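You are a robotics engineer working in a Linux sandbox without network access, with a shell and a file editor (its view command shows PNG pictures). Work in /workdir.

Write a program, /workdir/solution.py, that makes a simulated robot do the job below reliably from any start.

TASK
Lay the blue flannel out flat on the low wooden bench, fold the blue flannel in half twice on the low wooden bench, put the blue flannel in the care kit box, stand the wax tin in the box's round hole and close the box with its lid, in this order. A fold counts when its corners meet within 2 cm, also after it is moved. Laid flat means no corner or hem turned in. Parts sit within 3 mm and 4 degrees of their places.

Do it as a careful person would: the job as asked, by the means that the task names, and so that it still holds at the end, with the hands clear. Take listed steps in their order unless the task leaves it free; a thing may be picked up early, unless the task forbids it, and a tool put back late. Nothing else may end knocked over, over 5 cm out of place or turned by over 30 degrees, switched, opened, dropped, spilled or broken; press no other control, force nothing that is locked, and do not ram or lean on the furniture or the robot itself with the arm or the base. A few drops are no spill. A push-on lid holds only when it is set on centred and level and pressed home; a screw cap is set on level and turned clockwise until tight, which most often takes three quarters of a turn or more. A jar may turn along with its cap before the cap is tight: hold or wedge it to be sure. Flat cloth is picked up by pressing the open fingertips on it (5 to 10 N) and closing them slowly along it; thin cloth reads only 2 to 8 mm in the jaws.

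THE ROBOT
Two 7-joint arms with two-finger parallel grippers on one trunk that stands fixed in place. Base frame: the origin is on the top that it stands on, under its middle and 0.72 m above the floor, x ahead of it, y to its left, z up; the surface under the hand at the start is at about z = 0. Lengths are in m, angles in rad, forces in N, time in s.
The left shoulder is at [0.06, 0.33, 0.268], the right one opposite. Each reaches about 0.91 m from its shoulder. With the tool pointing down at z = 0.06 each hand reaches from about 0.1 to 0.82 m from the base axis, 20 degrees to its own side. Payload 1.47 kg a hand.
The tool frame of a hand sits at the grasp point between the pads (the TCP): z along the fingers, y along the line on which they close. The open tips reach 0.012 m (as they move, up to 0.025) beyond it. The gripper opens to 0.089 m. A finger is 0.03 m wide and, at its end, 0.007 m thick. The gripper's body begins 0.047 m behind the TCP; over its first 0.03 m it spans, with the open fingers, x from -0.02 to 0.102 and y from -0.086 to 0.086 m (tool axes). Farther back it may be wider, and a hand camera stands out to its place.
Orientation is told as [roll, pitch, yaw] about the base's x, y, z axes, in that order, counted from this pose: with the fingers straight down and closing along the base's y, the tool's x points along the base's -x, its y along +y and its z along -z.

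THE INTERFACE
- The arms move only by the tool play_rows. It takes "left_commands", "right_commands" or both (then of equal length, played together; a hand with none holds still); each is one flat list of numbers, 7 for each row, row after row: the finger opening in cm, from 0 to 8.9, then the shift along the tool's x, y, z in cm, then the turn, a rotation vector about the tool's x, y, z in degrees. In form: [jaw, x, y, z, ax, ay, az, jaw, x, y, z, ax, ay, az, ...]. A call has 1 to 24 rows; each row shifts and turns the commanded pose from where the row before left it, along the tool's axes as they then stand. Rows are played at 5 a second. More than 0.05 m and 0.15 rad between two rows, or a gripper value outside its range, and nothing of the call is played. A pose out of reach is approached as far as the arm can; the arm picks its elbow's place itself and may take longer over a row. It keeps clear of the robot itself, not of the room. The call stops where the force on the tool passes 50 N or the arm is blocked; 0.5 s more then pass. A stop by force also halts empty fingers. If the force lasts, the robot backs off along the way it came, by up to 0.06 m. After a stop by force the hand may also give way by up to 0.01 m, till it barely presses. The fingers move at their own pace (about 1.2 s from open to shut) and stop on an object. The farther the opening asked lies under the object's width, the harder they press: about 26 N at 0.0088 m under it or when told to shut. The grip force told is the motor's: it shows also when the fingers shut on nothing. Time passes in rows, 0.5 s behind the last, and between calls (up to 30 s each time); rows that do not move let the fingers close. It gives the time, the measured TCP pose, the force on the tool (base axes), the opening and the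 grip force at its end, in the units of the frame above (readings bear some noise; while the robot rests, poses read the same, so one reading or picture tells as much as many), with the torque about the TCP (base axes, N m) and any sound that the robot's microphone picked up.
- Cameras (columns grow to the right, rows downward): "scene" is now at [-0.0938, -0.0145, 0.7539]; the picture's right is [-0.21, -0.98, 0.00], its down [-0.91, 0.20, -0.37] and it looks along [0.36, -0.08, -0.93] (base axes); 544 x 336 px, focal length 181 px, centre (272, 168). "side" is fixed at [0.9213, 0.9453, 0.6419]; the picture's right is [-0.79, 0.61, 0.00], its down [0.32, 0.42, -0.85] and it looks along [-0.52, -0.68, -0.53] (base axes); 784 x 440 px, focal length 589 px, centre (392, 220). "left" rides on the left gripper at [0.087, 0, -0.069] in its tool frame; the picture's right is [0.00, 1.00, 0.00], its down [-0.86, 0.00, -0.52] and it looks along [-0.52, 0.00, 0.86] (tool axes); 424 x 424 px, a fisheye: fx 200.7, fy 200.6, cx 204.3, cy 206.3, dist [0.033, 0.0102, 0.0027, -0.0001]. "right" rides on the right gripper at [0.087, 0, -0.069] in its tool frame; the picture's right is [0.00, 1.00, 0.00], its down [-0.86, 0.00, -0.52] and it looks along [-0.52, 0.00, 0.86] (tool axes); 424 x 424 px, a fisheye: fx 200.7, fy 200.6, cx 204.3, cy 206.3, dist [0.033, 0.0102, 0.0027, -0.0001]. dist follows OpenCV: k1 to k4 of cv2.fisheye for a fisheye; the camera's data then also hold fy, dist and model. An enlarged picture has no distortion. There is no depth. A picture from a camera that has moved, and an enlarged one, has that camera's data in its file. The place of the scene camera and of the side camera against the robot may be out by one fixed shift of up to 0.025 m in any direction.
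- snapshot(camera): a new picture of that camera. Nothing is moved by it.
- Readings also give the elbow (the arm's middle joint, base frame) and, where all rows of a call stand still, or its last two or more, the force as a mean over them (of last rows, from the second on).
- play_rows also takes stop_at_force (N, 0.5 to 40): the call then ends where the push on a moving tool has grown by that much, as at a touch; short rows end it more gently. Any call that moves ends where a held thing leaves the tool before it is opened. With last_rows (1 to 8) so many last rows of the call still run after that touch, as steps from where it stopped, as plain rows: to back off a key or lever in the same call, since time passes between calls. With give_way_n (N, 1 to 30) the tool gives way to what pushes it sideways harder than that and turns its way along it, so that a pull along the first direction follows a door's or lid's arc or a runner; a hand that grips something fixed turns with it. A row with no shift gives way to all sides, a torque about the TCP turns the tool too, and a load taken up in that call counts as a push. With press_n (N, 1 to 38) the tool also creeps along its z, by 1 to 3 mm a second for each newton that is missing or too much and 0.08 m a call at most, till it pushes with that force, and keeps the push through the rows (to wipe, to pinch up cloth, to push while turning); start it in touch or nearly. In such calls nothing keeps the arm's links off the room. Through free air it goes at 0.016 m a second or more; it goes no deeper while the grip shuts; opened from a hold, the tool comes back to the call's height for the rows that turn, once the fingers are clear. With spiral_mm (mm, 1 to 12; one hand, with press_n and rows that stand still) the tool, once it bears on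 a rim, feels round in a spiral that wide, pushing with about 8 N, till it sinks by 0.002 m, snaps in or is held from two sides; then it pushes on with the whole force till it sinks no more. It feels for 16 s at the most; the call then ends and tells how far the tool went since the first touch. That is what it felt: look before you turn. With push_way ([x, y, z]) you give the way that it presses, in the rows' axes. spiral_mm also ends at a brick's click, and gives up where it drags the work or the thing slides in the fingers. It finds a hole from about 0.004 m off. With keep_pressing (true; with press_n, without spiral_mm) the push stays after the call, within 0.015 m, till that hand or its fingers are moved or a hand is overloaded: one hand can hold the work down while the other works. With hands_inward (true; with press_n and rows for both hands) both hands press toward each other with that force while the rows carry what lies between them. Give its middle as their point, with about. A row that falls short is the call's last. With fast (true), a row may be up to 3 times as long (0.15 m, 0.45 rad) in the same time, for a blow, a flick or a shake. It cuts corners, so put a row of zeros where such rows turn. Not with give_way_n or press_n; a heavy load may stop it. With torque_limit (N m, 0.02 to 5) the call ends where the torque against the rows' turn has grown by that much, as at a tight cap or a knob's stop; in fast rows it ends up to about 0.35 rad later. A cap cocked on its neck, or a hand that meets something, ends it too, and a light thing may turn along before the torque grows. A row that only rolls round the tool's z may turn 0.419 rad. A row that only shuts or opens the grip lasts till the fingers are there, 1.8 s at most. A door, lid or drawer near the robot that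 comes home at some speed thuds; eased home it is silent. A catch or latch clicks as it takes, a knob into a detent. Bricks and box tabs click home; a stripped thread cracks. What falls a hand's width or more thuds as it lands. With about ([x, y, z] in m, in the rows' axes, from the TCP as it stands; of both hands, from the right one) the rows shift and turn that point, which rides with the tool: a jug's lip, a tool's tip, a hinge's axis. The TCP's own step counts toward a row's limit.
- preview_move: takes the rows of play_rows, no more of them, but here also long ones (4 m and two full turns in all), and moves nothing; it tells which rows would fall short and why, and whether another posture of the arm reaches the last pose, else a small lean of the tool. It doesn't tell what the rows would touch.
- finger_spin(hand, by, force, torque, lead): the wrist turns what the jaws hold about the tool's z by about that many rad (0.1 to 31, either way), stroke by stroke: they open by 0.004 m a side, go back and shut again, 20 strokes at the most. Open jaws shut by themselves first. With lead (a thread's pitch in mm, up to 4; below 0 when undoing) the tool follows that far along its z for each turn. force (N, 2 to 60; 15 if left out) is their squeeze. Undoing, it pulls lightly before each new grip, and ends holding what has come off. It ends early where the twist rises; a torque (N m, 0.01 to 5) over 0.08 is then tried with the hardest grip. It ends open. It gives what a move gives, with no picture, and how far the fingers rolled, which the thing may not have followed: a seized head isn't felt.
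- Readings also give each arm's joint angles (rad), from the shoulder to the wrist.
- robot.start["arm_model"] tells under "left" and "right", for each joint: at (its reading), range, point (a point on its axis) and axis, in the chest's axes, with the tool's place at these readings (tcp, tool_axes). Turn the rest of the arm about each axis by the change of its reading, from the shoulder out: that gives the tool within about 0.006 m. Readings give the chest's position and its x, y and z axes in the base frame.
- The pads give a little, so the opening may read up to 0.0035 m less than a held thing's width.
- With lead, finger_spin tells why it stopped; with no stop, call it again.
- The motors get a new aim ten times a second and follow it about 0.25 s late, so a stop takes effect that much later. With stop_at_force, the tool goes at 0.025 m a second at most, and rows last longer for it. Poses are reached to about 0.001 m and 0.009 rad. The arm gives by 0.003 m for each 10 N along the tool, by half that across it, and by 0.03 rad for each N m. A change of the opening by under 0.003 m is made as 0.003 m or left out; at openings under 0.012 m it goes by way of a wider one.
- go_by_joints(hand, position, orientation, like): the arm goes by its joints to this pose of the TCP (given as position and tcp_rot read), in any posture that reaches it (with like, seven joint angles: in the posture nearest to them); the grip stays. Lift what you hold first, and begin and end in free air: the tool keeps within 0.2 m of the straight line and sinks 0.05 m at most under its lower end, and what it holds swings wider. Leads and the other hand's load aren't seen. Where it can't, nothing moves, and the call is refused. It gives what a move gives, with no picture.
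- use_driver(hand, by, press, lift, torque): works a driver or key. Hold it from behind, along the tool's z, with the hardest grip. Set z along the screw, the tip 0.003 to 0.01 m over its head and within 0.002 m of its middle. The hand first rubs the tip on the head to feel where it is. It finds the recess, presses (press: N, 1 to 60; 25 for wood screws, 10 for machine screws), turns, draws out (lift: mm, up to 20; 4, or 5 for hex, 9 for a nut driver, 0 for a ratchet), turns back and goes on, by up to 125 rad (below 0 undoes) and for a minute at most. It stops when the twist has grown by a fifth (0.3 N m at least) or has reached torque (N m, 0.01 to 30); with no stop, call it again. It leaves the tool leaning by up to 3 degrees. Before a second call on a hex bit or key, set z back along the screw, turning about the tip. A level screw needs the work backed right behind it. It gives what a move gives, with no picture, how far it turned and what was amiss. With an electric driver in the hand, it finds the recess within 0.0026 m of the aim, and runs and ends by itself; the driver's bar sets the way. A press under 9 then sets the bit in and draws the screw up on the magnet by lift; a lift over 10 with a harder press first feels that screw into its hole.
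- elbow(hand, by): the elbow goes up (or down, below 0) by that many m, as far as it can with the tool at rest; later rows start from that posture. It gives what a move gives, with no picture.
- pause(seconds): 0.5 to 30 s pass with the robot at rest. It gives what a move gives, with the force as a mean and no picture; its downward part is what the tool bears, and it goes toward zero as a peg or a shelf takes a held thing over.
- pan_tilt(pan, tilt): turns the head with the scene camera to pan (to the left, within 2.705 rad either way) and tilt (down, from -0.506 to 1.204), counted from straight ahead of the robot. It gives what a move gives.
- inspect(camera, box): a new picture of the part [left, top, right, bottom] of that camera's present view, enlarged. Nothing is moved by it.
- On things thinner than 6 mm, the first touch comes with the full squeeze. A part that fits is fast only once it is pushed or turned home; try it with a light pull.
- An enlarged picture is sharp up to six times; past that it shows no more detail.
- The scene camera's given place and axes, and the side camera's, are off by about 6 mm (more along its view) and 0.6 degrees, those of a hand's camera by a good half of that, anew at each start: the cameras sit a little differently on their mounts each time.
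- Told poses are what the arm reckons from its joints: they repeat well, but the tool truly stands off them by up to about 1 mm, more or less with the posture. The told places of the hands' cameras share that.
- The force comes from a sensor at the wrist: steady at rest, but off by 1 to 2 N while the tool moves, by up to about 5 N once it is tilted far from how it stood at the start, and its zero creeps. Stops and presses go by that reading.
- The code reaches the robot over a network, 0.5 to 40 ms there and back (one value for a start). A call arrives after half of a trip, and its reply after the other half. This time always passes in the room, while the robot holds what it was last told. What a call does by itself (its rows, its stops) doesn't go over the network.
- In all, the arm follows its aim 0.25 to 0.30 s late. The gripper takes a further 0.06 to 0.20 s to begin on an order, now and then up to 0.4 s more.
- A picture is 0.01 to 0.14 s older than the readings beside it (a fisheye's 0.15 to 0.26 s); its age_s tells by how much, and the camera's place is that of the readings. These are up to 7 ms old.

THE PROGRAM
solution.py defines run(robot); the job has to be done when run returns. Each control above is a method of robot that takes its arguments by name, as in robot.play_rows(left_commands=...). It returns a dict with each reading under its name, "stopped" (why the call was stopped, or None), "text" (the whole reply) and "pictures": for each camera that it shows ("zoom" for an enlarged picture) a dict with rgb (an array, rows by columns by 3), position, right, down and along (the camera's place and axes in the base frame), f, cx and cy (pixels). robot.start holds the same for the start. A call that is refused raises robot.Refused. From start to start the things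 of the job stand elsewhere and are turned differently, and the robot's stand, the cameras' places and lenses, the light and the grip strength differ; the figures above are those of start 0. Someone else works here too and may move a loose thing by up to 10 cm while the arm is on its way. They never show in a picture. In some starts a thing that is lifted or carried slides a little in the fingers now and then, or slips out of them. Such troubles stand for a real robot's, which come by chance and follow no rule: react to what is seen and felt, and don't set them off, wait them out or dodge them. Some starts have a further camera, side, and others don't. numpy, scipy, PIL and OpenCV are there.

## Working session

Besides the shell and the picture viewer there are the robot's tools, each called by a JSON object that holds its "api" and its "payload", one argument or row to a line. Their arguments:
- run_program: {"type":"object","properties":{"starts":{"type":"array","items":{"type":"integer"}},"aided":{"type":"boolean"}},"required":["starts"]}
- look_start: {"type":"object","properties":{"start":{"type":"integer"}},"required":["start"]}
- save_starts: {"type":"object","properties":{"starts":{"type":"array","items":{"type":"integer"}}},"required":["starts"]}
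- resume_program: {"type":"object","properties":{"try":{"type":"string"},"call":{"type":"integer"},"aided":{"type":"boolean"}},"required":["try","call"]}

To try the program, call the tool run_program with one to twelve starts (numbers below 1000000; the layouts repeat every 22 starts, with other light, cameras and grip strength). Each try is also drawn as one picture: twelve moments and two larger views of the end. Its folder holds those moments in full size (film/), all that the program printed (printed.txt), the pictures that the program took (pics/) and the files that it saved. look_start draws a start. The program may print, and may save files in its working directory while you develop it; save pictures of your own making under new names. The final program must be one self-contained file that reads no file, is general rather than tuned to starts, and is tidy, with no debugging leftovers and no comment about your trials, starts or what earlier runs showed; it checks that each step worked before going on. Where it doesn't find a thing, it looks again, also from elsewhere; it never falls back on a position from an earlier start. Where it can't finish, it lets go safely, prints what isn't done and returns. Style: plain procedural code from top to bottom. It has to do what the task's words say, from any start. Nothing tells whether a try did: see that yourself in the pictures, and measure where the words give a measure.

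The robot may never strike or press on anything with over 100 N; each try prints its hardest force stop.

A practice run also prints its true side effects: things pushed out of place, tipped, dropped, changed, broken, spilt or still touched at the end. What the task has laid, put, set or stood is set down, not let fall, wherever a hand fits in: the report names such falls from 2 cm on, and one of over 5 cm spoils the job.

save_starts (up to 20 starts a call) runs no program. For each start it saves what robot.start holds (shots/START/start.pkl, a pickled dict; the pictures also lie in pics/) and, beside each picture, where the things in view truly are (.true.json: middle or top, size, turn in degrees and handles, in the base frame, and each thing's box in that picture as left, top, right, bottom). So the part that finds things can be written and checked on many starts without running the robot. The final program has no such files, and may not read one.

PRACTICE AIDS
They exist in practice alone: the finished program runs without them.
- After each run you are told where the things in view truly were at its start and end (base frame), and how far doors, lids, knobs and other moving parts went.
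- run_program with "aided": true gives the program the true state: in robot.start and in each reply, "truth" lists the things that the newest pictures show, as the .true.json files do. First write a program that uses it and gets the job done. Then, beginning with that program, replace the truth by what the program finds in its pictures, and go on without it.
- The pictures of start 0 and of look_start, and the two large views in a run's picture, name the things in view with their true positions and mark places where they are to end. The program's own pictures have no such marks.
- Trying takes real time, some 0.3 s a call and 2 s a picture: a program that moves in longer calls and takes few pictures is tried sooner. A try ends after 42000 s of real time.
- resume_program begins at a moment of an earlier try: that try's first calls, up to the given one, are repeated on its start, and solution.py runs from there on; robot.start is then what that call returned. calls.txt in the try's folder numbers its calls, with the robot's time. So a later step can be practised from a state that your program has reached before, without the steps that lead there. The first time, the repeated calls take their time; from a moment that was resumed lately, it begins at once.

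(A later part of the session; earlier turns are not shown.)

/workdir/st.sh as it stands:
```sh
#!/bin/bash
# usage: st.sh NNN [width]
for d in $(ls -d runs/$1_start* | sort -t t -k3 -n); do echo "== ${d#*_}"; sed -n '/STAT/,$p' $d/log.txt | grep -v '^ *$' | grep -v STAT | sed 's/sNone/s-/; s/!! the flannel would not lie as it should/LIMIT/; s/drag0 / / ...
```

```bash
cd /workdir; cat src/plan.py src/find.py
```

```text
# ---------------------------------------------------------------- where to work

def rectangle(centre, yaw, size):
    """Corners, counter-clockwise."""
    a, b = heading(yaw) * size[0] / 2, left_of(heading(yaw)) * size[1] / 2
    return np.asarray(centre)[..., None, :2] + np.stack([a + b, b - a, -a - b, a - b], -2)


def outside(shape, other):
    """How far the points of other lie beyond the best-parting edge of a convex, counter-clockwise shape."""
    edges = np.roll(shape, -1, -2) - shape
    edges = edges / np.linalg.norm(edges, axis=-1, keepdims=True)
    return cross(other[..., None, :, :] - shape[..., :, None, :], edges[..., :, None, :]).min(-1).max(-1)


def inside(shape, other):
    """How far all points of other lie within a convex, counter-clockwise shape."""
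    edges = np.roll(shape, -1, 0) - shape
    return (cross(edges[:, None], other[..., None, :, :] - shape[:, None]) / np.linalg.norm(edges, axis=1)[:, None]).min((-2, -1))


def shapes_gap(a, b):
    return np.maximum(outside(a, b), outside(b, a))


def footprint(name):
    return rectangle(AT[name], AT[name][2], BOX)


def things():
    """The outlines of all that stands on the bench but the flannel."""
    return [footprint("box"), footprint("lid"), rectangle(AT["tin"], 0, (2 * TIN_RADIUS,) * 2), rectangle((0, 0), 0, (0.18, 0.12)),
            *(rectangle(SHOULDER[hand], 0, (0.13, 0.13)) for hand in HANDS)]


def clearance(shapes):
    """How far convex shapes stay from the things on the bench, and inside the part of it that those things mark out."""
    bench = cv2.convexHull(np.vstack(things()).astype(np.float32))[:, 0].astype(float)
    return np.min([0.02 + inside(bench, shapes)] + [shapes_gap(shapes, thing) for thing in things()], 0)


def finger_room(p):
    """The gap between the fingers of a hand that stands on the bench and the things on it."""
    return min(shapes_gap(rectangle(p, p[3], (0.03, p[6] + 0.02)), thing) for thing in things())


def point_gaps(points, shape):
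    """How far each point lies outside a convex, counter-clockwise shape."""
    return outside(shape, points[..., None, :])


def places(yaws):
    """A grid of places in front of the robot, each with all these directions."""
    x, y, yaw = (g.ravel() for g in np.meshgrid(np.arange(0.24, 0.56, 0.01), np.arange(-0.3, 0.31, 0.01), yaws))
    return np.stack([x, y], 1), heading(yaw)


def work_place(trailing):
    """Where to lay the flannel: its middle and the direction from the right hand to the left. trailing is +1 where the
    flannel is to lie to the left of that direction, else -1."""
    centre, along = places(np.radians(np.arange(0, 181, 7.5)))
    across = along * SIDE / 2
    ahead = left_of(across)
    front, rear = (1.3, 1.0) if trailing > 0 else (1.0, 1.3)
    room = clearance(centre[:, None] + np.stack([across + front * ahead, front * ahead - across, -across - rear * ahead, across - rear * ahead], 1))
    back = trailing * ahead
    arms = np.min([pair_room(centre + 0.9 * across + k * back, centre - 0.9 * across + k * back) for k in (1.5, -0.9)], 0)
    for hand, sign in zip(HANDS, (1, -1)):
        arms = np.minimum(arms, 0.665 - np.linalg.norm(centre + 0.9 * sign * across + 1.5 * back - SHOULDER[hand], axis=1))
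    best = (np.minimum(room, arms + 0.015) + 0.1 * np.minimum(arms, 0.05) + 0.1 * np.minimum(room, 0.05)).argmax()
    log("work place", centre[best], along[best], "room", room[best], "arms", arms[best])
    return centre[best], along[best]


def drag_end(hand, anchor, start):
    """Where a hand can drag the flannel to, away from the anchor, so that it trails over free bench within the other hand's reach."""
    way = heading(np.radians(np.arange(0, 360, 5)))
    end, tail, side = anchor + 0.37 * way, anchor + 0.1 * way, 0.07 * left_of(way)
    room = clearance(np.stack([end + side, tail + side, tail - side, end - side], 1))
    arms = pair_room(end, tail) if hand == "left" else pair_room(tail, end)
    best = (np.minimum(np.minimum(room, arms), 0.03) - 0.05 * np.linalg.norm(end - start, axis=1)).argmax()
    log("drag end", hand, anchor, end[best], room[best], arms[best])
    return end[best]


def spun(vectors, turn):
    vectors = np.asarray(vectors)
    return vectors[..., :1] * heading(turn) + vectors[..., 1:] * left_of(heading(turn))


def arm_room(paths, period):
    """The room for both arms and wrists along paths, given by stop and by choice. The hands may be turned by whole periods."""
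    rooms = [pair_room(*(paths[hand][..., :2] + 0.3 * toward_of(paths[hand]) for hand in HANDS)).min(0)]
    for hand, path in paths.items():
        turns = wrist_turn(hand, path)
        rooms.append(0.12 * (2.85 - np.ptp(turns, axis=0) / 2 - np.abs(wrap((turns.max(0) + turns.min(0)) / 2, period))))
    return np.min(rooms, 0)


def side_by_side(ends, across):
    """The grips for the second fold, at the two long edges of the doubled flannel. The hands turn their cameras away from
    each other and lean outward, so that the pads' outer corners bear on the edges."""
    return {hand: pose(ends[hand] - 0.017 * sign * across, 0.012, angle_of(-sign * across), 0.045, 0.25 * sign * across) for hand, sign in zip(HANDS, (1, -1))}


def second_room(middle, across):
    """The room for the grips of the second fold; across leads from the right hand to the left."""
    grips = side_by_side({"left": middle + SIDE / 4 * across, "right": middle - SIDE / 4 * across}, across)
    return arm_room({hand: grip[None] for hand, grip in grips.items()}, 2 * np.pi)


def before_second(middle, way):
    """How well a first fold that lies here suits the second."""
    return np.minimum(np.maximum(second_room(middle, way), second_room(middle, -way)), 0.025)


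def way_into_box():
    """The middle of the felt, and the way to it over the box's near wall."""
    forward = heading(AT["box"][2])
    return AT["box"][:2] - 0.035 * left_of(forward), forward * np.sign(forward @ AT["box"][:2])


def before_box(middle, way):
    """How well a second fold that lies here suits being drawn into the box by its crease."""
    felt, forward = way_into_box()
    return 0.15 * np.minimum(((felt - 0.17 * forward - middle) * way).sum(-1), 0.08) + 0.015 * way @ forward


def landing_place(grips, landing, outlook):
    """Where to lay a fold down: its middle, the way from there to its crease, and how far the hands turn meanwhile."""
    pivot, across = (grips["left"][:2] + grips["right"][:2]) / 2, grips["left"][:2] - grips["right"][:2]
    turns = angle_of(across) + np.radians(np.arange(-67.5, 68, 7.5))
    middle, way = places(np.r_[turns - np.pi / 2, turns + np.pi / 2])
    turn, length = wrap(angle_of(left_of(way)) - angle_of(across), np.pi), np.linalg.norm(across) + 0.03
    paths = {hand: np.array([np.broadcast_to(grip, (len(turn), 7))] + [
        pose(middle + (CREASE - behind) * way + spun(grip[:2] - pivot, turn), z, grip[3] + turn, 0, spun(toward_of(grip), turn) + tip * way)
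        for behind, z, tip in (landing[0], (-0.03, 0.01, landing[-1][2]))]) for hand, grip in grips.items()}
    rooms = np.array([clearance(rectangle(middle - 0.01 * way, angle_of(way), (0.2, length))),
                      shapes_gap(rectangle(middle + 0.1 * way, angle_of(way), (0.14, length)), footprint("box")),
                      arm_room(paths, 2 * np.pi if grips["left"][4:6].any() else np.pi)])
    best = (2 * np.minimum(rooms.min(0), 0.02) + 0.1 * np.minimum(rooms, 0.06).sum(0) + outlook(middle, way) - 0.003 * np.abs(turn)).argmax()
    log("landing", middle[best], "way %.0f turn %.0f" % (np.degrees(angle_of(way[best])), np.degrees(turn[best])), rooms[:, best], outlook(middle[best], way[best]).round(3))
    return middle[best], way[best], turn[best]

# ---------------------------------------------------------------- looking for things

SWEEPS = ([(0.69, 0.27), (0.47, 0.05), (0.25, -0.17)], [(0.3, 0.45), (0.55, -0.05), (0.22, 0.02)])
MIDDLE = np.array([0.45, 0.05])


def sweep(k):
    """Pictures of the whole bench, from high up."""
    TAG[0] = "sweep"
    return [look_down(xy, 0.42, -2.4, ahead=0.04) for xy in SWEEPS[k % 2]]


def guess(name, pics, centre, half):
    """A thing's place in these pictures, or None. The lid may lie on the bench, on the box or against it."""
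    rough, fit, heights = {"box": (rough_box, fit_box, [RIM]), "lid": (rough_lid, fit_lid, [LID_TOP, LID_SEATED, 0.03]),
                           "tin": (rough_tin, fit_rings, [TIN_TOP, TIN_TOP + 0.01])}[name]
    best, most = None, -1.0
    for z in heights:
        place = rough(pics, centre, half, z)
        if place is not None:
            place, share = fit(pics, place)
            best, most = (place, share) if share > most else (best, most)
        if most > 0.7:
            break
    return best, most


def search(name, pics=None):
    """The rough place of a thing, wherever on the bench it is."""
    for k in range(4):
        pics = pics or sweep(k)
        if name == "flannel":
            views = [view for view in (cloth_view(pic, pic["position"], 0.45) for pic in pics) if view]
            place = max(views, key=lambda view: view["area"] * (1 + view["whole"]))["centre"] if views else None
        else:
            place = guess(name, pics, MIDDLE, 0.55)[0]
        if place is not None:
            return place
        pics = None
    raise Trouble("the %s is nowhere to be seen" % name)


def locate(name, yaw=None):
    """Measures the box, the lid or the tin from above; returns that picture."""
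    for k in range(5):
        TAG[0] = name
        pic = look_down(AT[name], 0.22 if name == "tin" else 0.33, yaw, aside=(0, 0, 0.03, -0.03, 0)[k])
        place, share = guess(name, [pic], AT[name], 0.3)
        if place is None or (k == 2 and share < 0.4):
            AT[name] = search(name)
            continue
        moved, AT[name] = np.linalg.norm(place[:2] - AT[name][:2]), place
        check(name, place, share)
        if moved < 0.03 and share > (0.5 if k < 3 else 0.25):
            return pic
    raise Trouble("could not measure the " + name)


def margin_round(outline, margin):
    out = outline - outline.mean(0)
    return np.c_[outline + margin * out / np.linalg.norm(out, axis=1)[:, None], np.zeros(len(out))]


def see_flannel(height):
    """A view of the whole flannel from above, from an enlarged picture if that shows it whole."""
    for _ in range(5):
        TAG[0] = "flannel"
        z = 0.012 if "box" in AT and point_gaps(AT["flannel"], footprint("box")) < 0 else 0.002
        view = cloth_view(look_down(AT["flannel"], height), AT["flannel"], z=z)
        if view is None:
            AT["flannel"] = search("flannel")
            continue
        AT["flannel"] = (view["outline"].min(0) + view["outline"].max(0)) / 2
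        if view["whole"]:
            TAG[0] = "zoom"
            close = cloth_view(enlarged(view["pic"], margin_round(view["outline"], 0.02)), AT["flannel"], z=z)
            return close if close and close["whole"] else view
        height = min(height + 0.06, 0.45)
    raise Trouble("could not see the whole flannel")


def circle(hand, outline, enlarge=True):
    """Plain and enlarged pictures of what lies within an outline, from up to four sides."""
    centre, radius = cv2.minEnclosingCircle(outline.astype(np.float32))
    centre, height = np.array(centre), np.clip(2 * radius + 0.05, 0.28, 0.4)
    turns = angle_of(centre - SHOULDER[hand]) - 1.0 - 0.95 * np.arange(4)
    plain, close = [], []
    for yaw, ahead, aside, higher in zip(turns, (0.07, 0.04, 0.03, 0.08), (0.06, -0.06, 0.06, -0.06), (0.04, 0, 0, 0.04)):
        p = look_pose(hand, centre, height + higher, yaw, ahead, aside)
        if holds(other(hand)) and route_gap([(hand, p)]) < 0.015:
            continue
        TAG[0] = "survey"
        plain.append(look_from(hand, p))
        TAG[0] = "close"
        if enlarge:
            close.append(enlarged(plain[-1], margin_round(outline, 0.02)))
    if not MOUNT[hand].any():
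        calibrate(hand, ROBOT["bench pictures"] + plain, centre)
        ROBOT["bench pictures"] += plain
    return plain, close


def corners_around(hand, outline):
    """The likely corners of the flannel within an outline, and the flannel's own outline."""
    plain, close = ([view for view in (cloth_view(pic, outline.mean(0), 0.32) for pic in pics) if view] for pics in circle(hand, outline))
    if not plain:
        raise Trouble("the flannel is not where it was")
    corners = likely_corners(close)
    note_corners(corners)
    return corners, max(plain, key=lambda view: view["area"] * (1 + view["whole"]))["outline"]


def find_things(pics):
    for name in ("box", "lid", "tin"):
        AT[name] = search(name, pics)
        check(name, AT[name], 1)


def survey():
    """Finds all four things, and how the left camera sits on its hand."""
    pics = sweep(0)
    learn_bench(pics)
    ROBOT["bench pictures"] = list(pics)
    AT["flannel"] = search("flannel", pics)
    for k in range(3):
        circle("left", rectangle(AT["flannel"] + 0.1 * np.sign(k) * heading(2.5 * k), 0, (0.2, 0.2)), enlarge=False)
        if MOUNT["left"].any():
            return find_things(pics)
    raise Trouble("could not find how the camera sits on the hand")
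```

```bash
cd /workdir; cat src/clothvis.py src/rigidact.py
```

```text
# ---------------------------------------------------------------- seeing the flannel

def tints(image):
    """Logarithms of green to red and of blue to green: colour, whatever the brightness."""
    image = cv2.GaussianBlur(image, (0, 0), 0.8) + 3
    return np.log(image[..., 1] / image[..., 0]), np.log(image[..., 2] / image[..., 1])


def cloth_mask(image, valid, least_blue):
    """The flannel in a top view: the bluish patch that holds the most plain blue."""
    green, blue = tints(image)
    core = valid & (blue > 0.03) & (green + blue > 0.15) & (image[..., 2] > 25)
    loose = (valid & (blue > least_blue) & (green + blue > -0.12)).astype(np.uint8)
    count, labels = cv2.connectedComponents(cv2.morphologyEx(loose, cv2.MORPH_OPEN, np.ones((2, 2))) & loose, connectivity=4)
    votes = np.bincount(labels[core], minlength=count)
    votes[0] = 0
    if votes.max() < 300:
        return np.zeros_like(loose)
    mask = cv2.dilate((labels == votes.argmax()).astype(np.uint8), np.ones((3, 3))) & loose
    outlines = cv2.findContours(mask, cv2.RETR_EXTERNAL, cv2.CHAIN_APPROX_NONE)[0]
    return cv2.drawContours(np.zeros_like(mask), [max(outlines, key=cv2.contourArea)], -1, 1, cv2.FILLED)


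def outline_of(mask, points):
    """The outline of a mask in the base frame, counter-clockwise, a point every millimetre."""
    cells = max(cv2.findContours(mask, cv2.RETR_EXTERNAL, cv2.CHAIN_APPROX_NONE)[0], key=len)[:, 0]
    line = gaussian_filter1d(points[cells[:, 1], cells[:, 0], :2], 1.0, axis=0, mode="wrap")
    if cross(line, np.roll(line, -1, 0)).sum() < 0:
        line = line[::-1]
    line = np.vstack([line, line[:1]])
    run = np.r_[0, np.cumsum(np.linalg.norm(np.diff(line, axis=0), axis=1))]
    at = np.arange(0, run[-1], 0.001)
    return np.stack([np.interp(at, run, line[:, 0]), np.interp(at, run, line[:, 1])], 1)


def cross(a, b):
    return a[..., 0] * b[..., 1] - a[..., 1] * b[..., 0]


def unit(v):
    return np.asarray(v, float) / (np.linalg.norm(v) + 1e-12)


def fit_line(points):
    """Middle, direction (from the first point to the last) and scatter of a run of points."""
    middle = points.mean(0)
    _, spread, axes = np.linalg.svd(points - middle, full_matrices=False)
    return middle, axes[0] * np.sign(axes[0] @ (points[-1] - points[0])), spread[1] / np.sqrt(len(points))


def meet(p, d, q, e):
    return p + d * cross(q - p, e) / (cross(d, e) + 1e-12)


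def cloth_view(pic, centre, half=0.3, z=0.002):
    """What one picture shows of the flannel, or None."""
    image, valid, points = top_view(pic, centre, half, z)
    least_blue = -0.13
    if "box" in AT:
        least_blue = np.where(point_gaps(points[..., :2], footprint("box")) < 0.004, 0.06, least_blue)
    mask = cloth_mask(image, valid, least_blue)
    if mask.sum() < 3000:
        return None
    outline = outline_of(mask, points)
    cells = np.round((outline - points[0, 0, :2]) / 0.001).astype(int).clip(0, len(mask) - 1)
    rim = cv2.erode(valid.astype(np.uint8), np.ones((7, 7)), borderValue=0)[cells[:, 0], cells[:, 1]] == 0
    return {"pic": pic, "eye": frame(pic)[0], "mask": mask, "points": points, "outline": outline, "rim": rim,
            "whole": not rim.any(), "area": mask.sum() * 1e-6, "centre": points[mask > 0][:, :2].mean(0)}


def straight_run(line, k, way):
    """The outline as it leaves its point k one way: a place on it, its direction, and for how many millimetres it is straight."""
    middle, direction, _ = fit_line(line[(k + way * np.arange(3, 17)) % len(line)])
    for length in range(20, 64, 4):
        longer = fit_line(line[(k + way * np.arange(3, length + 1)) % len(line)])
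        if longer[2] > 0.0006 + 4e-6 * length:
            return middle, direction, length - 4
        if length <= 32:
            middle, direction, _ = longer
    return middle, direction, 60


def tips_of(view):
    """The pointed places of the outline, each with the two hems that leave it, counter-clockwise first."""
    line = view["outline"]
    back, ahead = line - np.roll(line, 9, 0), np.roll(line, -9, 0) - line
    turn = np.arctan2(cross(back, ahead), (back * ahead).sum(1))
    tips = []
    for k in np.flatnonzero((turn > 0.65) & (turn == maximum_filter1d(turn, 17, mode="wrap")) & ~view["rim"]):
        (p, d, run_d), (q, e, run_e) = straight_run(line, k, 1), straight_run(line, k, -1)
        point, angle = meet(p, d, q, e), np.degrees(np.arccos(np.clip(d @ e, -1, 1)))
        blunt = np.linalg.norm(point - line[k])
        doubt = max(angle - 95, 0) / 25 + 600 * min(blunt, 0.01) - min(run_d, run_e) / 60
        tips.append({"point": point if blunt < 0.008 else line[k], "hems": np.array([d, e]), "runs": (run_d, run_e), "doubt": doubt, "eye": view["eye"]})
    return tips


def crossing(eyes, points):
    """Where the rays from these eyes through these points of the bench meet, and by how much they miss each other."""
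    ways = np.c_[points, np.full(len(points), 0.002)] - eyes
    ways /= np.linalg.norm(ways, axis=1)[:, None]
    across = np.eye(3) - ways[:, :, None] * ways[:, None]
    point = np.linalg.solve(across.sum(0) + np.diag([0, 0, 1e-4]), np.einsum("kij,kj->i", across, eyes))
    return point, np.linalg.norm(np.einsum("kij,kj->ki", across, point - eyes), axis=1).max()


def likely_corners(views):
    """The tips that several views show, the least doubtful first: a true corner lies on the bench, square and with straight
    hems, and the end of a fold doesn't."""
    groups = []
    for tip in sorted((tip for view in views for tip in tips_of(view)), key=lambda tip: tip["doubt"]):
        for group in groups:
            if (np.linalg.norm(group[0]["point"] - tip["point"]) < 0.014 and unit(group[0]["hems"].sum(0)) @ unit(tip["hems"].sum(0)) > 0.7
                    and not any(np.allclose(known["eye"], tip["eye"]) for known in group)):
                group.append(tip)
                break
        else:
            groups.append([tip])
    corners = []
    for group in (group for group in groups if len(group) > 1):
        every = {key: np.array([tip[key] for tip in group]) for key in group[0]}
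        point, miss = crossing(every["eye"], every["point"])
        doubt = np.median(every["doubt"]) + 250 * np.clip(point[2], 0.002, 0.014) + 500 * miss + len(views) - len(group) - 1
        corners.append({"point": point[:2], "hems": np.array([unit(hem) for hem in np.median(every["hems"], 0)]),
                        "runs": np.median(every["runs"], 0), "doubt": doubt})
    return sorted(corners, key=lambda corner: corner["doubt"])


def neighbours(corners, outline):
    """Pairs of corners that one hem may join, the likeliest first; each corner's side tells which of its hems that is."""
    line = gaussian_filter1d(outline, 4.0, axis=0, mode="wrap")
    at = [np.linalg.norm(line - corner["point"], axis=1).argmin() for corner in corners]
    pairs = []
    for (a, start), (b, end) in permutations(zip(corners, at), 2):
        count, chord = (end - start) % len(line), b["point"] - a["point"]
        path = np.vstack([a["point"], np.roll(line, -start, 0)[:count + 1], b["point"]])
        length, apart = np.linalg.norm(np.diff(path, axis=0), axis=1).sum(), np.linalg.norm(chord)
        straight = ramp(apart, 0.22, 0.27) * ramp(np.abs(cross(unit(chord), path - a["point"])).max(), 0.035, 0.015)
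        passed = sum(max(3.5 - corner["doubt"], 0) for corner, k in zip(corners, at) if 15 < (k - start) % len(line) < count - 15)
        misfit = max(length - 0.305, 0) * 60 + max(0.22 - length, 0) * 30 + max(apart - 0.3, 0) * 200
        pairs.append((a["doubt"] + b["doubt"] + misfit + passed - 3 * straight, dict(a, side=0), dict(b, side=1)))
    return sorted(pairs, key=lambda pair: pair[0])


def corners_of(view):
    """The four corners of a flannel that lies squarely, counter-clockwise, each from the two edges next to it."""
    line = view["outline"]
    rough = cv2.boxPoints(cv2.minAreaRect((line * 1000).astype(np.float32))).astype(float) / 1000
    if cross(rough[1] - rough[0], rough[2] - rough[1]) < 0:
        rough = rough[::-1]
    corners = []
    for k in range(4):
        ways = [unit(rough[(k + 1) % 4] - rough[k]), unit(rough[k - 1] - rough[k])]
        edges = []
        for way, inward in (ways, ways[::-1]):
            along, inside = (line - rough[k]) @ way, (line - rough[k]) @ inward
            near = (along > 0.018) & (along < 0.07) & (inside < np.minimum(0.8 * along, 0.035))
            edges.append(fit_line(line[near])[:2] if near.sum() > 15 else (rough[k], way))
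        point = meet(*edges[0], *edges[1])
        corners.append(point if np.linalg.norm(point - rough[k]) < 0.05 else rough[k])
    return np.array(corners)


def side_lengths(corners):
    return np.linalg.norm(np.roll(corners, -1, 0) - corners, axis=1)


def squarely(view):
    """Whether the outline has four corners and not much besides."""
    corners = corners_of(view)
    gaps = np.linalg.norm(view["outline"][:, None] - corners, axis=-1).min(0)
    return gaps.max() < 0.012 and inside(corners, view["outline"]) > -0.032


def folds_shown(view, lenient=False):
    """How many neat folds the outline tells of: 0 where the flannel lies flat, None where it is neither flat nor neatly folded."""
    corners = corners_of(view)
    sides, share = np.sort(side_lengths(corners)), view["area"] / SIDE**2
    short, long = np.sort(cv2.minAreaRect((view["outline"] * 1000).astype(np.float32))[1]) / 1000
    gap = np.linalg.norm(view["outline"][:, None] - corners, axis=-1).min(0).max()
    log("shape", "share %.3f" % share, sides, "rect %.3f %.3f gap %.4f" % (short, long, gap))
    if share > 0.975 - 0.01 * lenient and sides[0] > 0.285 - 0.005 * lenient and gap < 0.006:
        return 0
    if 0.47 < share and short < 0.159 and 0.288 < sides[2] and long < 0.312 and gap < 0.01:
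        return 1
    if 0.235 < share and long < 0.166 and gap < 0.012:
        return 2
    return None

# ---------------------------------------------------------------- handling the tin and the lid

def grasp(grip, least, most):
    """Comes down on a thing, shuts the left hand on it and checks its width."""
    must(move({"left": changed(grip, z=grip[2] + 0.03)}))
    must(move({"left": grip}, step=0.01, stop_at_force=8))
    must(move({"left": changed(grip, jaw=0)}, rest=2))
    note_bite(["left"])
    if not least < width("left") < most:
        raise Trouble("the fingers missed")


def seat(goal):
    """Lowers what the left hand holds to the goal, feeling for the way in if it meets an edge. Returns how far it stays above."""
    must(move({"left": changed(goal, z=goal[2] + 0.014)}, step=0.02, rest=1))
    move({"left": changed(goal, z=goal[2] - 0.004)}, step=0.002, stop_at_force=4)
    STAT.append("touch%.1f" % (1000 * (measured("left")[2] - goal[2])))
    if measured("left")[2] > goal[2] + 0.002:
        play({"left": [measured("left")] * 3}, press_n=8, spiral_mm=5)
        STAT.append("spiral%.1f" % (1000 * (measured("left")[2] - goal[2])))
    return measured("left")[2] - goal[2]


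def release():
    p = changed(measured("left"), jaw=width("left") + 0.022)
    must(move({"left": p}, rest=2))
    must(move({"left": leaned("left", changed(p, z=max(p[2] + 0.05, 0.1), toward=(0, 0)))}, step=0.02))


def height_at(xy, about, yaw, press):
    """Presses on a top with the shut fingertips and tells how high it is."""
    p = leaned("left", pose(xy, about, yaw, 0))
    travel({"left": changed(p, z=about + 0.06)})
    must(move({"left": changed(p, z=about + 0.016)}, step=0.01, jaw_step=0.02, rest=1))
    move({"left": changed(p, z=about - 0.008)}, step=0.002, stop_at_force=3)
    top = measured("left")[2]
    if press:
        play({"left": [measured("left")] * 8}, press_n=press)
        top = min(top, measured("left")[2] + 0.0003 * press)
    STAT.append("top%.1f" % (1000 * top))
    must(move({"left": changed(p, z=about + 0.06, jaw=0.02)}, step=0.02))
    return top


def place_tin():
    """Tells whether the tin stands in the hole; if not, carries it there, low over the bench."""
    end_yaw = best_turn("left", pose(AT["box"], 0.1, AT["box"][2] + np.pi / 2, 0), 2 * np.pi)[3]
    locate("box", end_yaw)
    hole, outward = placed(AT["box"], HOLE), left_of(heading(AT["box"][2]))
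    end_yaw += wrap(angle_of(outward) - end_yaw)
    boxed = point_gaps(AT["tin"][:2], footprint("box")) < 0.03
    yaw = end_yaw if boxed else within_turn("left", AT["tin"][:2], end_yaw + wrap(angle_of(-AT["tin"][:2]) - end_yaw))
    locate("tin", yaw)
    tin, top = AT["tin"][:2].copy(), TIN_TOP
    boxed = point_gaps(tin, footprint("box")) < 0
    if boxed:
        top = height_at(tin, TIN_TOP + FLOOR, end_yaw, 0)
        STAT.append("tin off%.1f" % (1000 * np.linalg.norm(tin - hole[:2])))
        if top < TIN_TOP + FLOOR + 0.0015 and np.linalg.norm(tin - hole[:2]) < 0.012:
            return True
    grip = pose(tin, top - 0.014 - 0.005 * (not boxed), yaw, 0.078)
    must(move({"left": changed(grip, z=0.08)}))
    grasp(grip, 0.046, 0.056)
    ready = pose(hole[:2] + 0.087 * outward, 0.03, end_yaw, 0)
    if boxed:
        path = [changed(grip, z=0.07, jaw=0), changed(ready, z=0.07)]
    else:
        along = heading(AT["box"][2]) * np.clip((tin - ready[:2]) @ heading(AT["box"][2]), -0.19, 0.19)
        path = [changed(grip, z=0.03, jaw=0), changed(ready, xy=ready[:2] + along)]
    AT["tin"][:2] = (tin + ready[:2]) / 2
    must(move({"left": path + [ready]}, step=0.03, rest=1))
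    AT["tin"][:2] = ready[:2]
    TAG[0] = "tin held"
    pic, hand = picture("left"), measured("left")
    held, plain = fit_rings([pic], np.r_[hand[:2], 0, hand[2] + top - grip[2]], lifts=np.arange(-0.008, 0.005, 0.002))
    hole, plainer = fit_rings([pic], np.r_[hole[:2], 0, INSERT], (HOLE_RADIUS,))
    foot = held[3] - TIN_TOP - hand[2]
    STAT.append("held x%.1f z%.1f s%.2f/%.2f" % ((held[:2] - hand[:2]) @ outward * 1000, foot * 1000, plain, plainer))
    if min(plain, plainer) < 0.5 or np.linalg.norm(held[:2] - hand[:2]) > 0.008:
        raise Trouble("the tin has slid in the fingers")
    goal = leaned("left", pose(hole[:2] + hand[:2] - held[:2], FLOOR - foot, hand[3], 0))
    must(move({"left": [changed(p, z=RIM + 0.005 - foot) for p in (ready, goal)]}, step=0.025))
    AT["tin"][:2] = hole[:2]
    seat(goal)
    release()
    return False


def lid_turns():
    """The hand's yaws at the lid and at the box, with the lid's short side along the hand's x."""
    options = []
    for k, m in product(range(-4, 3), range(-4, 3)):
        path = [pose(AT["lid"], 0.1, AT["lid"][2] + k * np.pi, 0), pose(AT["box"], 0.1, AT["box"][2] + m * np.pi, 0)]
        options.append((10 * min(wrist_room("left", path), 0.9) - abs(path[1][3] - path[0][3]), path[0][3], path[1][3]))
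    return max(options)[1:]


def see_lid():
    """Measures the lid from two places, with its height and its tilt. Returns the hand's yaw at the lid."""
    pic = locate("lid", lid_turns()[0])
    TAG[0] = "lid close"
    yaw = lid_turns()[0]
    near = look_from("left", leaned("left", pose(AT["lid"], AT["lid"][3] + 0.11, yaw, OPEN)))
    lid, share = fit_lid([pic, near], AT["lid"], np.eye(6))
    check("lid", lid, share)
    if share < 0.5:
        raise Trouble("the lid is not where it was")
    AT["lid"] = lid
    return lid_turns()[0]


def place_lid():
    """Tells whether the lid sits on the box; if not, sets it on, or else down in front of the box for a new start."""
    if point_gaps(AT["lid"][:2], footprint("box")) > 0.05:
        locate("box", lid_turns()[1])
    yaw, lid = see_lid(), AT["lid"].copy()
    end_yaw, on_bench = lid_turns()[1], lid[3] < LID_TOP + 0.005
    STAT.append("lid z%.1f t%.1f" % (1000 * lid[3], np.degrees(np.hypot(*lid[4:]))))
    if abs(lid[3] - LID_SEATED) < 0.008 and np.hypot(*lid[4:]) < 0.05:
        spot = lid[:2] + 0.04 * unit(SHOULDER["left"] - lid[:2])
        if height_at(spot, LID_SEATED, angle_of(lid[:2] - spot) - np.pi / 2, 12) < LID_SEATED + 0.0018:
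            return True
    grip = leaned("left", pose(placed(lid, [0, 0, 0.005]), max(lid[3], LID_TOP) + 0.005 if not on_bench else LID_TOP + 0.005, yaw, 0.06))
    must(move({"left": changed(grip, z=grip[2] + 0.06)}))
    grasp(grip, 0.012, 0.028)
    toward = heading(AT["box"][2]) * np.sign(heading(AT["box"][2]) @ AT["box"][:2])
    ready = pose(AT["box"][:2] - 0.27 * toward, 0.035, end_yaw, 0)
    goal = leaned("left", pose(AT["box"], LID_SEATED + 0.005, end_yaw, 0))
    if on_bench:
        AT["lid"][:2] = (lid[:2] + ready[:2]) / 2
        must(move({"left": [changed(grip, z=0.035, jaw=0), ready]}, step=0.025, turn=0.08, rest=1))
        AT["lid"][:3] = [*ready[:2], end_yaw]
        TAG[0] = "lid held"
        pic, hand = picture("left"), measured("left")
        held, share = fit_lid([pic], np.r_[hand[:2], hand[3], hand[2] - 0.005, 0, 0], np.vstack([np.r_[heading(hand[3]), 0, 0, 0, 0], np.eye(6)[2:5]]))
        check("lid", held, share)
        off = held[:2] - hand[:2]
        STAT.append("held x%.1f z%.1f a%.1f s%.2f" % (off @ heading(hand[3]) * 1000, (held[3] - hand[2] + 0.005) * 1000, np.degrees(held[2] - hand[3]), share))
        if share < 0.75 or held[3] < hand[2] - 0.009 or np.linalg.norm(off) > 0.005:
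            raise Trouble("the lid has slid in the fingers")
        goal = changed(goal, xy=goal[:2] - off, yaw=end_yaw - held[2] + hand[3])
        must(move({"left": [changed(ready, z=0.09), changed(goal, z=0.09)]}, step=0.03))
        if seat(goal) < 0.0035:
            AT["lid"] = np.r_[AT["box"][:3], LID_SEATED, 0, 0]
            release()
            return False
    must(move({"left": [changed(measured("left"), z=0.095), changed(ready, z=0.095), ready]}, step=0.025))
    AT["lid"] = np.r_[ready[:2], end_yaw, LID_TOP, 0, 0]
    free_hands()
    return False


def persist(step, what):
    """Repeats a step till it finds its work done."""
    for _ in range(V["tries"]):
        try:
            if step():
                return
        except Trouble as trouble:
            note_trouble(trouble)
            free_hands()
    raise Trouble(what)
```

```bash
cd /workdir; ./st.sh 033 200; cat seq.py; cat zoomg.py
```

```text
== start0
 28s s- a0.29 [ 60 109] o0.28 z56: (l2* r3) l8.3 
 60s s- a0.29 [ 60 109] o0.28 z55: (l2* r3) l7.7 r3.2 span250 
 124s s- a0.99 [271 290 291 291] o0.97 z15: hem276 l2:38/r1:38 
 144s s0 a1.00 [283 290 292 295] o0.99 z11: hem293 l3:28/r0:28 
 165s s0 a1.01 [283 294 296 296] o0.99 z10: way-64 turn-15 tip0.35 l2.9/r2.9 sym-129,-121,130,132 l2.6/r2.9 
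 205s s1 a0.52 [ 8 46] o0.51 z23: hem l way4 turn-22 tip0.55 
   g1 l2.9/r3.5 sym127,-126,-131,132 
   g3 r3.5 l2.6 sym126,-130,-132,131 
   g0 l3.5/r2.9 sym124,-127,-130,132 
   g4 r3.5 l2.9 sym119,-127,-129,128 !! the fingers got a poor bite 
 331s s- a0.51 [10 55] o0.49 z30: (l2* r3) l6.7 r3.8 span275 LIMIT
== start1
 32s s- a0.30 [102 116] o0.29 z60: (l2* r3)drag22 l2.9 r2.6 span264 
 98s s- a0.97 [276 282 289 291] o0.95 z15: hem276 l2:38/r1:38 refused 
 122s s- a0.97 [282 284 287 295] o0.94 z15: hem297 l2:26/rx:26 
 142s s- a0.98 [282 291 293 296] o0.97 z9: hem283 l2:34/r1:18 
 162s s- a1.00 [287 291 293 295] o0.97 z6: hem295 l1:2/r0:26 
 184s s0 a0.99 [287 287 296 297] o0.97 z6: way-53 turn-7 tip0.35 l2.9/r2.9 sym-132,-129,129,130 l2.9/r2.9 
 224s s1 a0.52 [ 9 12] o0.52 z10: hem l 
   g4 r3.5 l3.5 sym87,-178,-180,68 u45 
   g5 r4.5 l11.2 sym167,-91,-92,154 u-45 
   g6 l2.9/r2.6 sym46,-238,-242,13 u90 
   g0 l0.0/r3.5 sym228,-56,-49,210 u-90 
   g1 l3.2/r3.8 sym128,-143,-145,111 u0 
 357s s- a0.49 [ 7 18] o0.48 z20: hem l LIMIT
== start2
 33s s- a0.28 [ 89 100] o0.28 z64: (l2* r3) l2.1 r2.8 span270 
 109s s- a0.93 [256 286 287 293] o0.93 z23: hem266 l2:44/r1:44 
 130s s0 a1.00 [287 291 291 296] o1.00 z9: hem298 l2:26/r3:26 
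 149s s0 a1.00 [288 294 295 298] o0.99 z8: way-54 turn-7 tip0.35 l2.8/r2.4 sym-131,-129,129,131 l2.8/r2.4 
 189s s1 a0.52 [ 5 11] o0.51 z14: hem l way-1 turn-38 tip0.55 
   g3 r3.2 l3.5 sym139,-137,-136,128 l2.8/r3.2 
 250s s- a0.34 [110] o0.32 z30: (lx* r0)drag57 l3.5 (lx* rx) r2.8 span238 LIMIT
== start3
 30s s- a0.30 [ 97 108] o0.29 z58: (l2* r3)drag18 l1.9 r3.6 span220 
 98s s- a0.89 [234 258 267 292] o0.86 z29: (l1* rx)drag223 l2.4 (lx* r0) r2.4 span275 
 169s s- a1.00 [280 281 293 294] o0.97 z14: hem284 l3:34/r0:34 
 187s s0 a1.01 [286 293 294 294] o0.99 z12: hem291 l2:30/r1:30 
 208s s0 a1.01 [289 291 292 299] o0.98 z11: way-47 turn0 tip0.35 l2.9/r2.9 sym-128,-127,133,131 l2.9/r2.9 
 247s s1 a0.52 [10 12] o0.49 z15: hem l 
   g3 r4.0 l2.9 sym101,-191,-175,85 u45 
   g4 r3.6 l10.8 sym180,-107,-79,171 u-45 
   g5 r10.8 l2.9 sym221,-69,-39,211 u-90 LIMIT
== start4
 30s s- a0.30 [101 109] o0.30 z57: (l2* r3) l2.3 r2.9 span275 
 97s s- a0.99 [278 287 287 295] o0.98 z12: hem278 l2:46/r1:46 
 115s s0 a1.00 [289 290 294 296] o1.00 z11: hem303 l2:30/r3:30 
 134s s0 a1.01 [292 293 295 298] o0.98 z9: way-52 turn-7 tip0.35 l2.9/r2.9 sym-129,-131,130,132 l2.9/r2.9 
 172s s1 a0.52 [6 8] o0.52 z11: hem l way8 turn-30 tip0.55 
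   g0 l2.3/r4.3 sym143,-129,-135,133 
   g3 r4.1 l3.2 sym139,-131,-133,130 
   g1 l2.9/r4.1 sym139,-131,-132,131 
   g5 r4.3 l10.7 sym134,-129,-130,124 !! the fingers got a poor bite 
 294s s- a0.49 [3 9] o0.49 z25: (l2* r0) l2.9 r2.9 span285 LIMIT
== start5
 31s s- a0.28 [ 76 111] o0.28 z54: (l2* r3) l2.6 r2.9 span258 
 92s s- a0.98 [284 286 289 289] o0.97 z10: hem284 l2:42/r1:42 
 113s s- a0.99 [289 290 296 296] o1.00 z9: hem300 l2:32/r3:32 
 132s s0 a0.99 [285 293 296 296] o0.98 z6: way-54 turn-7 tip0.35 l3.2/r2.9 sym-131,-132,129,130 l2.9/r2.9 
 171s s1 a0.51 [ 6 13] o0.51 z8: hem l 
   g2 l11.5/r4.5 sym88,-172,-179,75 u45 
   g3 r11.5 l4.8 sym180,-97,-92,169 u-45 
   g4 r3.8 l4.5 sym205,-56,-45,194 u-90 
   g5 r6.4 l9.9 sym116,-146,-140,101 u0 
 292s s- a0.47 [ 5 10] o0.48 z14: hem l 
   g6 l11.2/r3.5 sym86,-181,-176,76 u45 
   g0 l2.6/r3.5 sym180,-94,-83,172 u-45 
   g1 l3.2/r3.8 sym32,-230,-225,26 u90 LIMIT
== start6
 27s s- a0.35 [ 89 111] o0.35 z52: (l2* rx)drag187 l8.8 
 58s s- a0.35 [ 90 110] o0.35 z49: (l2* rx)drag191 l3.2 (lx* r3) r2.7 span270 
 138s s- a0.91 [242 285 287 292] o0.90 z23: hem257 lx:58/r1:58 refused 
 162s s0 a0.99 [289 291 291 294] o0.98 z9: hem294 l1:2/r0:36 
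 178s s0 a0.99 [289 289 292 296] o0.98 z9: way-53 turn-7 tip0.35 l2.7/r2.7 sym-129,-127,132,129 l2.7/r2.7 
 218s s1 a0.51 [8 9] o0.51 z12: hem l way-8 turn-45 tip0.55 
   g1 l6.0/r4.5 sym133,-132,-135,123 l4.0/r4.0 
 258s s2 a0.27 [13] o0.27 z23: l5.3 l4.5 l4.5 
 288s s2 a0.25 [15] o0.26 z27: @290
 l51.5 held x1.4 z-13.0 s1.14/0.89 touch9.0 spiral3.9 top42.9 tin off4.5 l51.2 held x2.5 z-26.0 s0.87/0.85 touch0.2 top44.0 tin off2.6 l51.2 held x2.5 z-26.0 s0.76/0.86 touch-0.3 top44.0 tin off2.5 l5
 @406
== start7
 30s s- a0.28 [ 73 106] o0.28 z55: (l2* r3) l3.3 r2.6 span264 
 103s s- a0.93 [251 286 289 292] o0.92 z23: hem252 l2:60/r1:60 
 124s s0 a1.01 [290 293 294 295] o0.99 z9: hem296 l1:28/r0:34 
 144s s0 a1.01 [290 293 295 297] o1.00 z9: way-55 turn-15 tip0.35 l2.6/r2.6 sym-131,-132,129,129 l2.6/r2.6 
 184s s1 a0.53 [7 9] o0.52 z11: hem l 
   g1 l4.0/r2.6 sym94,-172,-178,82 u45 
   g2 l11.6/r9.9 sym183,-75,-80,173 u-45 
   g3 r5.0 l2.3 sym70,-213,-218,32 u90 
   g4 r4.0 l7.3 sym233,-29,-29,216 u-90 
   g5 r4.0 l3.6 sym132,-130,-132,114 u0 
 314s s- a0.47 [ 6 15] o0.46 z17: hem l 
   g6 l2.6/r3.6 sym87,-182,-186,72 u45 LIMIT
== start8
 28s s- a0.33 [ 95 110] o0.33 z54: (l2* r3) l8.4 
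 60s s- a0.33 [ 96 109] o0.33 z53: (l2* r3) l8.4 
 92s s- a0.33 [ 96 109] o0.33 z53: (l2* r3) l8.4 
 120s s- a0.33 [ 96 109] o0.33 z48: (l3* r0)drag99 l11.6 
 151s s- a0.33 [ 96 111] o0.34 z49: (l2 r3*) r11.2 
 187s s- a0.34 [ 95 118] o0.35 z49: shake l6.8 
 216s s- a0.35 [100 107] o0.34 z38: (lx* r1)drag69 l10.4 
 248s s- a0.34 [101 119] o0.34 z38: (lx* r1)drag43 l4.0 r0.0 (lx* rx) r4.4 span270 LIMIT
== start9
 30s s- a0.30 [ 95 109] o0.30 z62: (l2* r3) l2.0 r2.3 span285 
 95s s- a0.98 [281 288 289 289] o0.97 z16: hem289 l1:30/r0:30 
 114s s- a1.00 [291 291 293 297] o1.00 z11: hem295 l2:26/r3:26 
 135s s0 a1.00 [290 294 295 295] o1.00 z7: way-48 turn-15 tip0.35 l2.9/r2.9 sym-129,-131,131,131 l2.9/r2.9 
 173s s1 a0.51 [ 7 10] o0.51 z10: hem l 
   g0 l2.3/r4.9 sym99,-171,-175,83 u45 
   g1 l5.2/r3.5 sym187,-70,-74,176 u-45 
   g2 l11.3/r0.0 sym226,-28,-26,215 u-90 
   g3 r4.1 l3.2 sym131,-129,-129,122 u0 
 275s s- a0.48 [3 9] o0.48 z19: hem l 
   g4 r3.2 l3.2 sym163,-88,-86,155 u-45 
   g5 r7.2 l4.1 sym193,-69,-62,184 u-90 !! stopped in row 3 (left hand): the held thing left the tool;  
 361s s- a0.45 [ 4 10] o0.45 z27: hem l LIMIT
== start10
 30s s- a0.33 [ 96 108] o0.32 z53: (lx r0*)drag13 r6.4 l4.8 span250 
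 108s s- a0.41 [ 50 126 219 257] o0.40 z37: (l2* r3) l2.7 r3.2 span275 
 171s s- a0.90 [213 275 288 290] o0.87 z16: hem278 l0:38/r3:24 refused 
 201s s- a0.92 [216 280 282 293] o0.90 z17: hem292 l1:10/r0:28 
 221s s- a0.92 [218 283 287 289] o0.90 z16: hem282 l0:34/r3:26 refused 
 250s s- a0.93 [221 278 287 292] o0.92 z16: hem294 l1:10/r0:28 
 272s s- a0.93 [221 278 289 291] o0.92 z17: (l1* r0) l2.7 r2.7 span275 LIMIT
== start11
 31s s- a0.30 [ 78 107] o0.30 z55: (l2* r3) l2.5 r2.5 span258 
 88s s- a0.95 [267 287 287 293] o0.95 z18: hem270 l2:42/r1:28 
 108s s0 a0.99 [288 290 292 294] o0.99 z10: hem299 l2:24/r3:24 
 130s s0 a0.98 [288 291 294 295] o0.98 z8: way-63 turn-15 tip0.35 !! stopped in row 4 (left hand): the force on the tool changed by as much as was asked;  
 167s s0 a0.98 [288 292 294 295] o0.98 z8: way-63 turn-15 tip0.35 !! stopped in row 4 (left hand): the force on the tool changed by as much as was asked;  
 210s s0 a0.98 [288 292 294 295] o0.98 z8: way-70 turn-22 tip0.35 !! stopped in row 4 (left hand): the force on the tool changed by as much as was asked;  
 249s s0 a0.99 [288 292 294 295] o0.98 z8: way-70 turn-22 tip0.35 !! stopped in row 4 (left hand): the force on the tool changed by as much as was asked;  
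 283s s0 a0.99 [288 292 294 295] o0.98 z8: hem291 l1:0/r0:30 
 302s s0 a0.99 [288 292 295 296] o0.99 z7: way-65 turn-15 tip0.35 l2.7/r2.5 sym-131,-127,129,130 l2.7/r2.5 LIMIT
"""seq.py rundir t0 t1 tagregex cols height : montage of pictures in a time window"""
exec(open('/workdir/dev.py').read())
import re
ims=[]
for spec in sys.argv[4:]:
    d,t0,t1=spec.split(':'); d='runs/'+d.replace('_','_start')
    for e in events(d):
        if float(t0)<=e['clock']<=float(t1) and re.fullmatch(sys.argv[1],e['tag']):
            im=cv2.imread(e['file']); H=int(sys.argv[3])
            if e['camera']=='side' and im.shape[1]>im.shape[0]*1.4: c=(im.shape[1]-int(im.shape[0]*1.4))//2; im=im[:,c:im.shape[1]-c]
            im=cv2.resize(im,(int(im.shape[1]*H/im.shape[0]),H),interpolation=cv2.INTER_AREA); ims.append(label(im,'%s %.0f %s'%(d[14:],e['clock'],e['tag'])))
n=int(sys.argv[2]); rows=[np.hstack(ims[k:k+n]) for k in range(0,len(ims),n)]; W=max(r.shape[1] for r in rows)
cv2.imwrite('/tmp/a.png',np.vstack([np.pad(r,((0,0),(0,W-r.shape[1]),(0,0))) for r in rows])); print(len(ims))
exec(open('/workdir/dev.py').read())
ims=[]
for spec in sys.argv[2:]:
    d,t0,t1=spec.split(':'); d='runs/'+d.replace('_','_start')
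    for e in events(d):
        if float(t0)<=e['clock']<=float(t1) and e['tag']=='gathered':
            im=cv2.imread(e['file']); 
            if e['cx']>150 and im.shape[0]==424 and 'zoom' not in e['file']: im=im[205:345,140:280]
            im=cv2.resize(im,(450,450),interpolation=cv2.INTER_CUBIC); im=(255*(im/255.)**0.55).astype(np.uint8)
            ims.append(label(im,'%s %.0f %s'%(d[14:],e['clock'],e['camera'])))
montage(ims,int(sys.argv[1]),'/tmp/a.png',1)
```

```bash
cd /workdir; python3 zoomg.py 4 033_5:175:400 033_7:190:400
```

```text
(no output)
```

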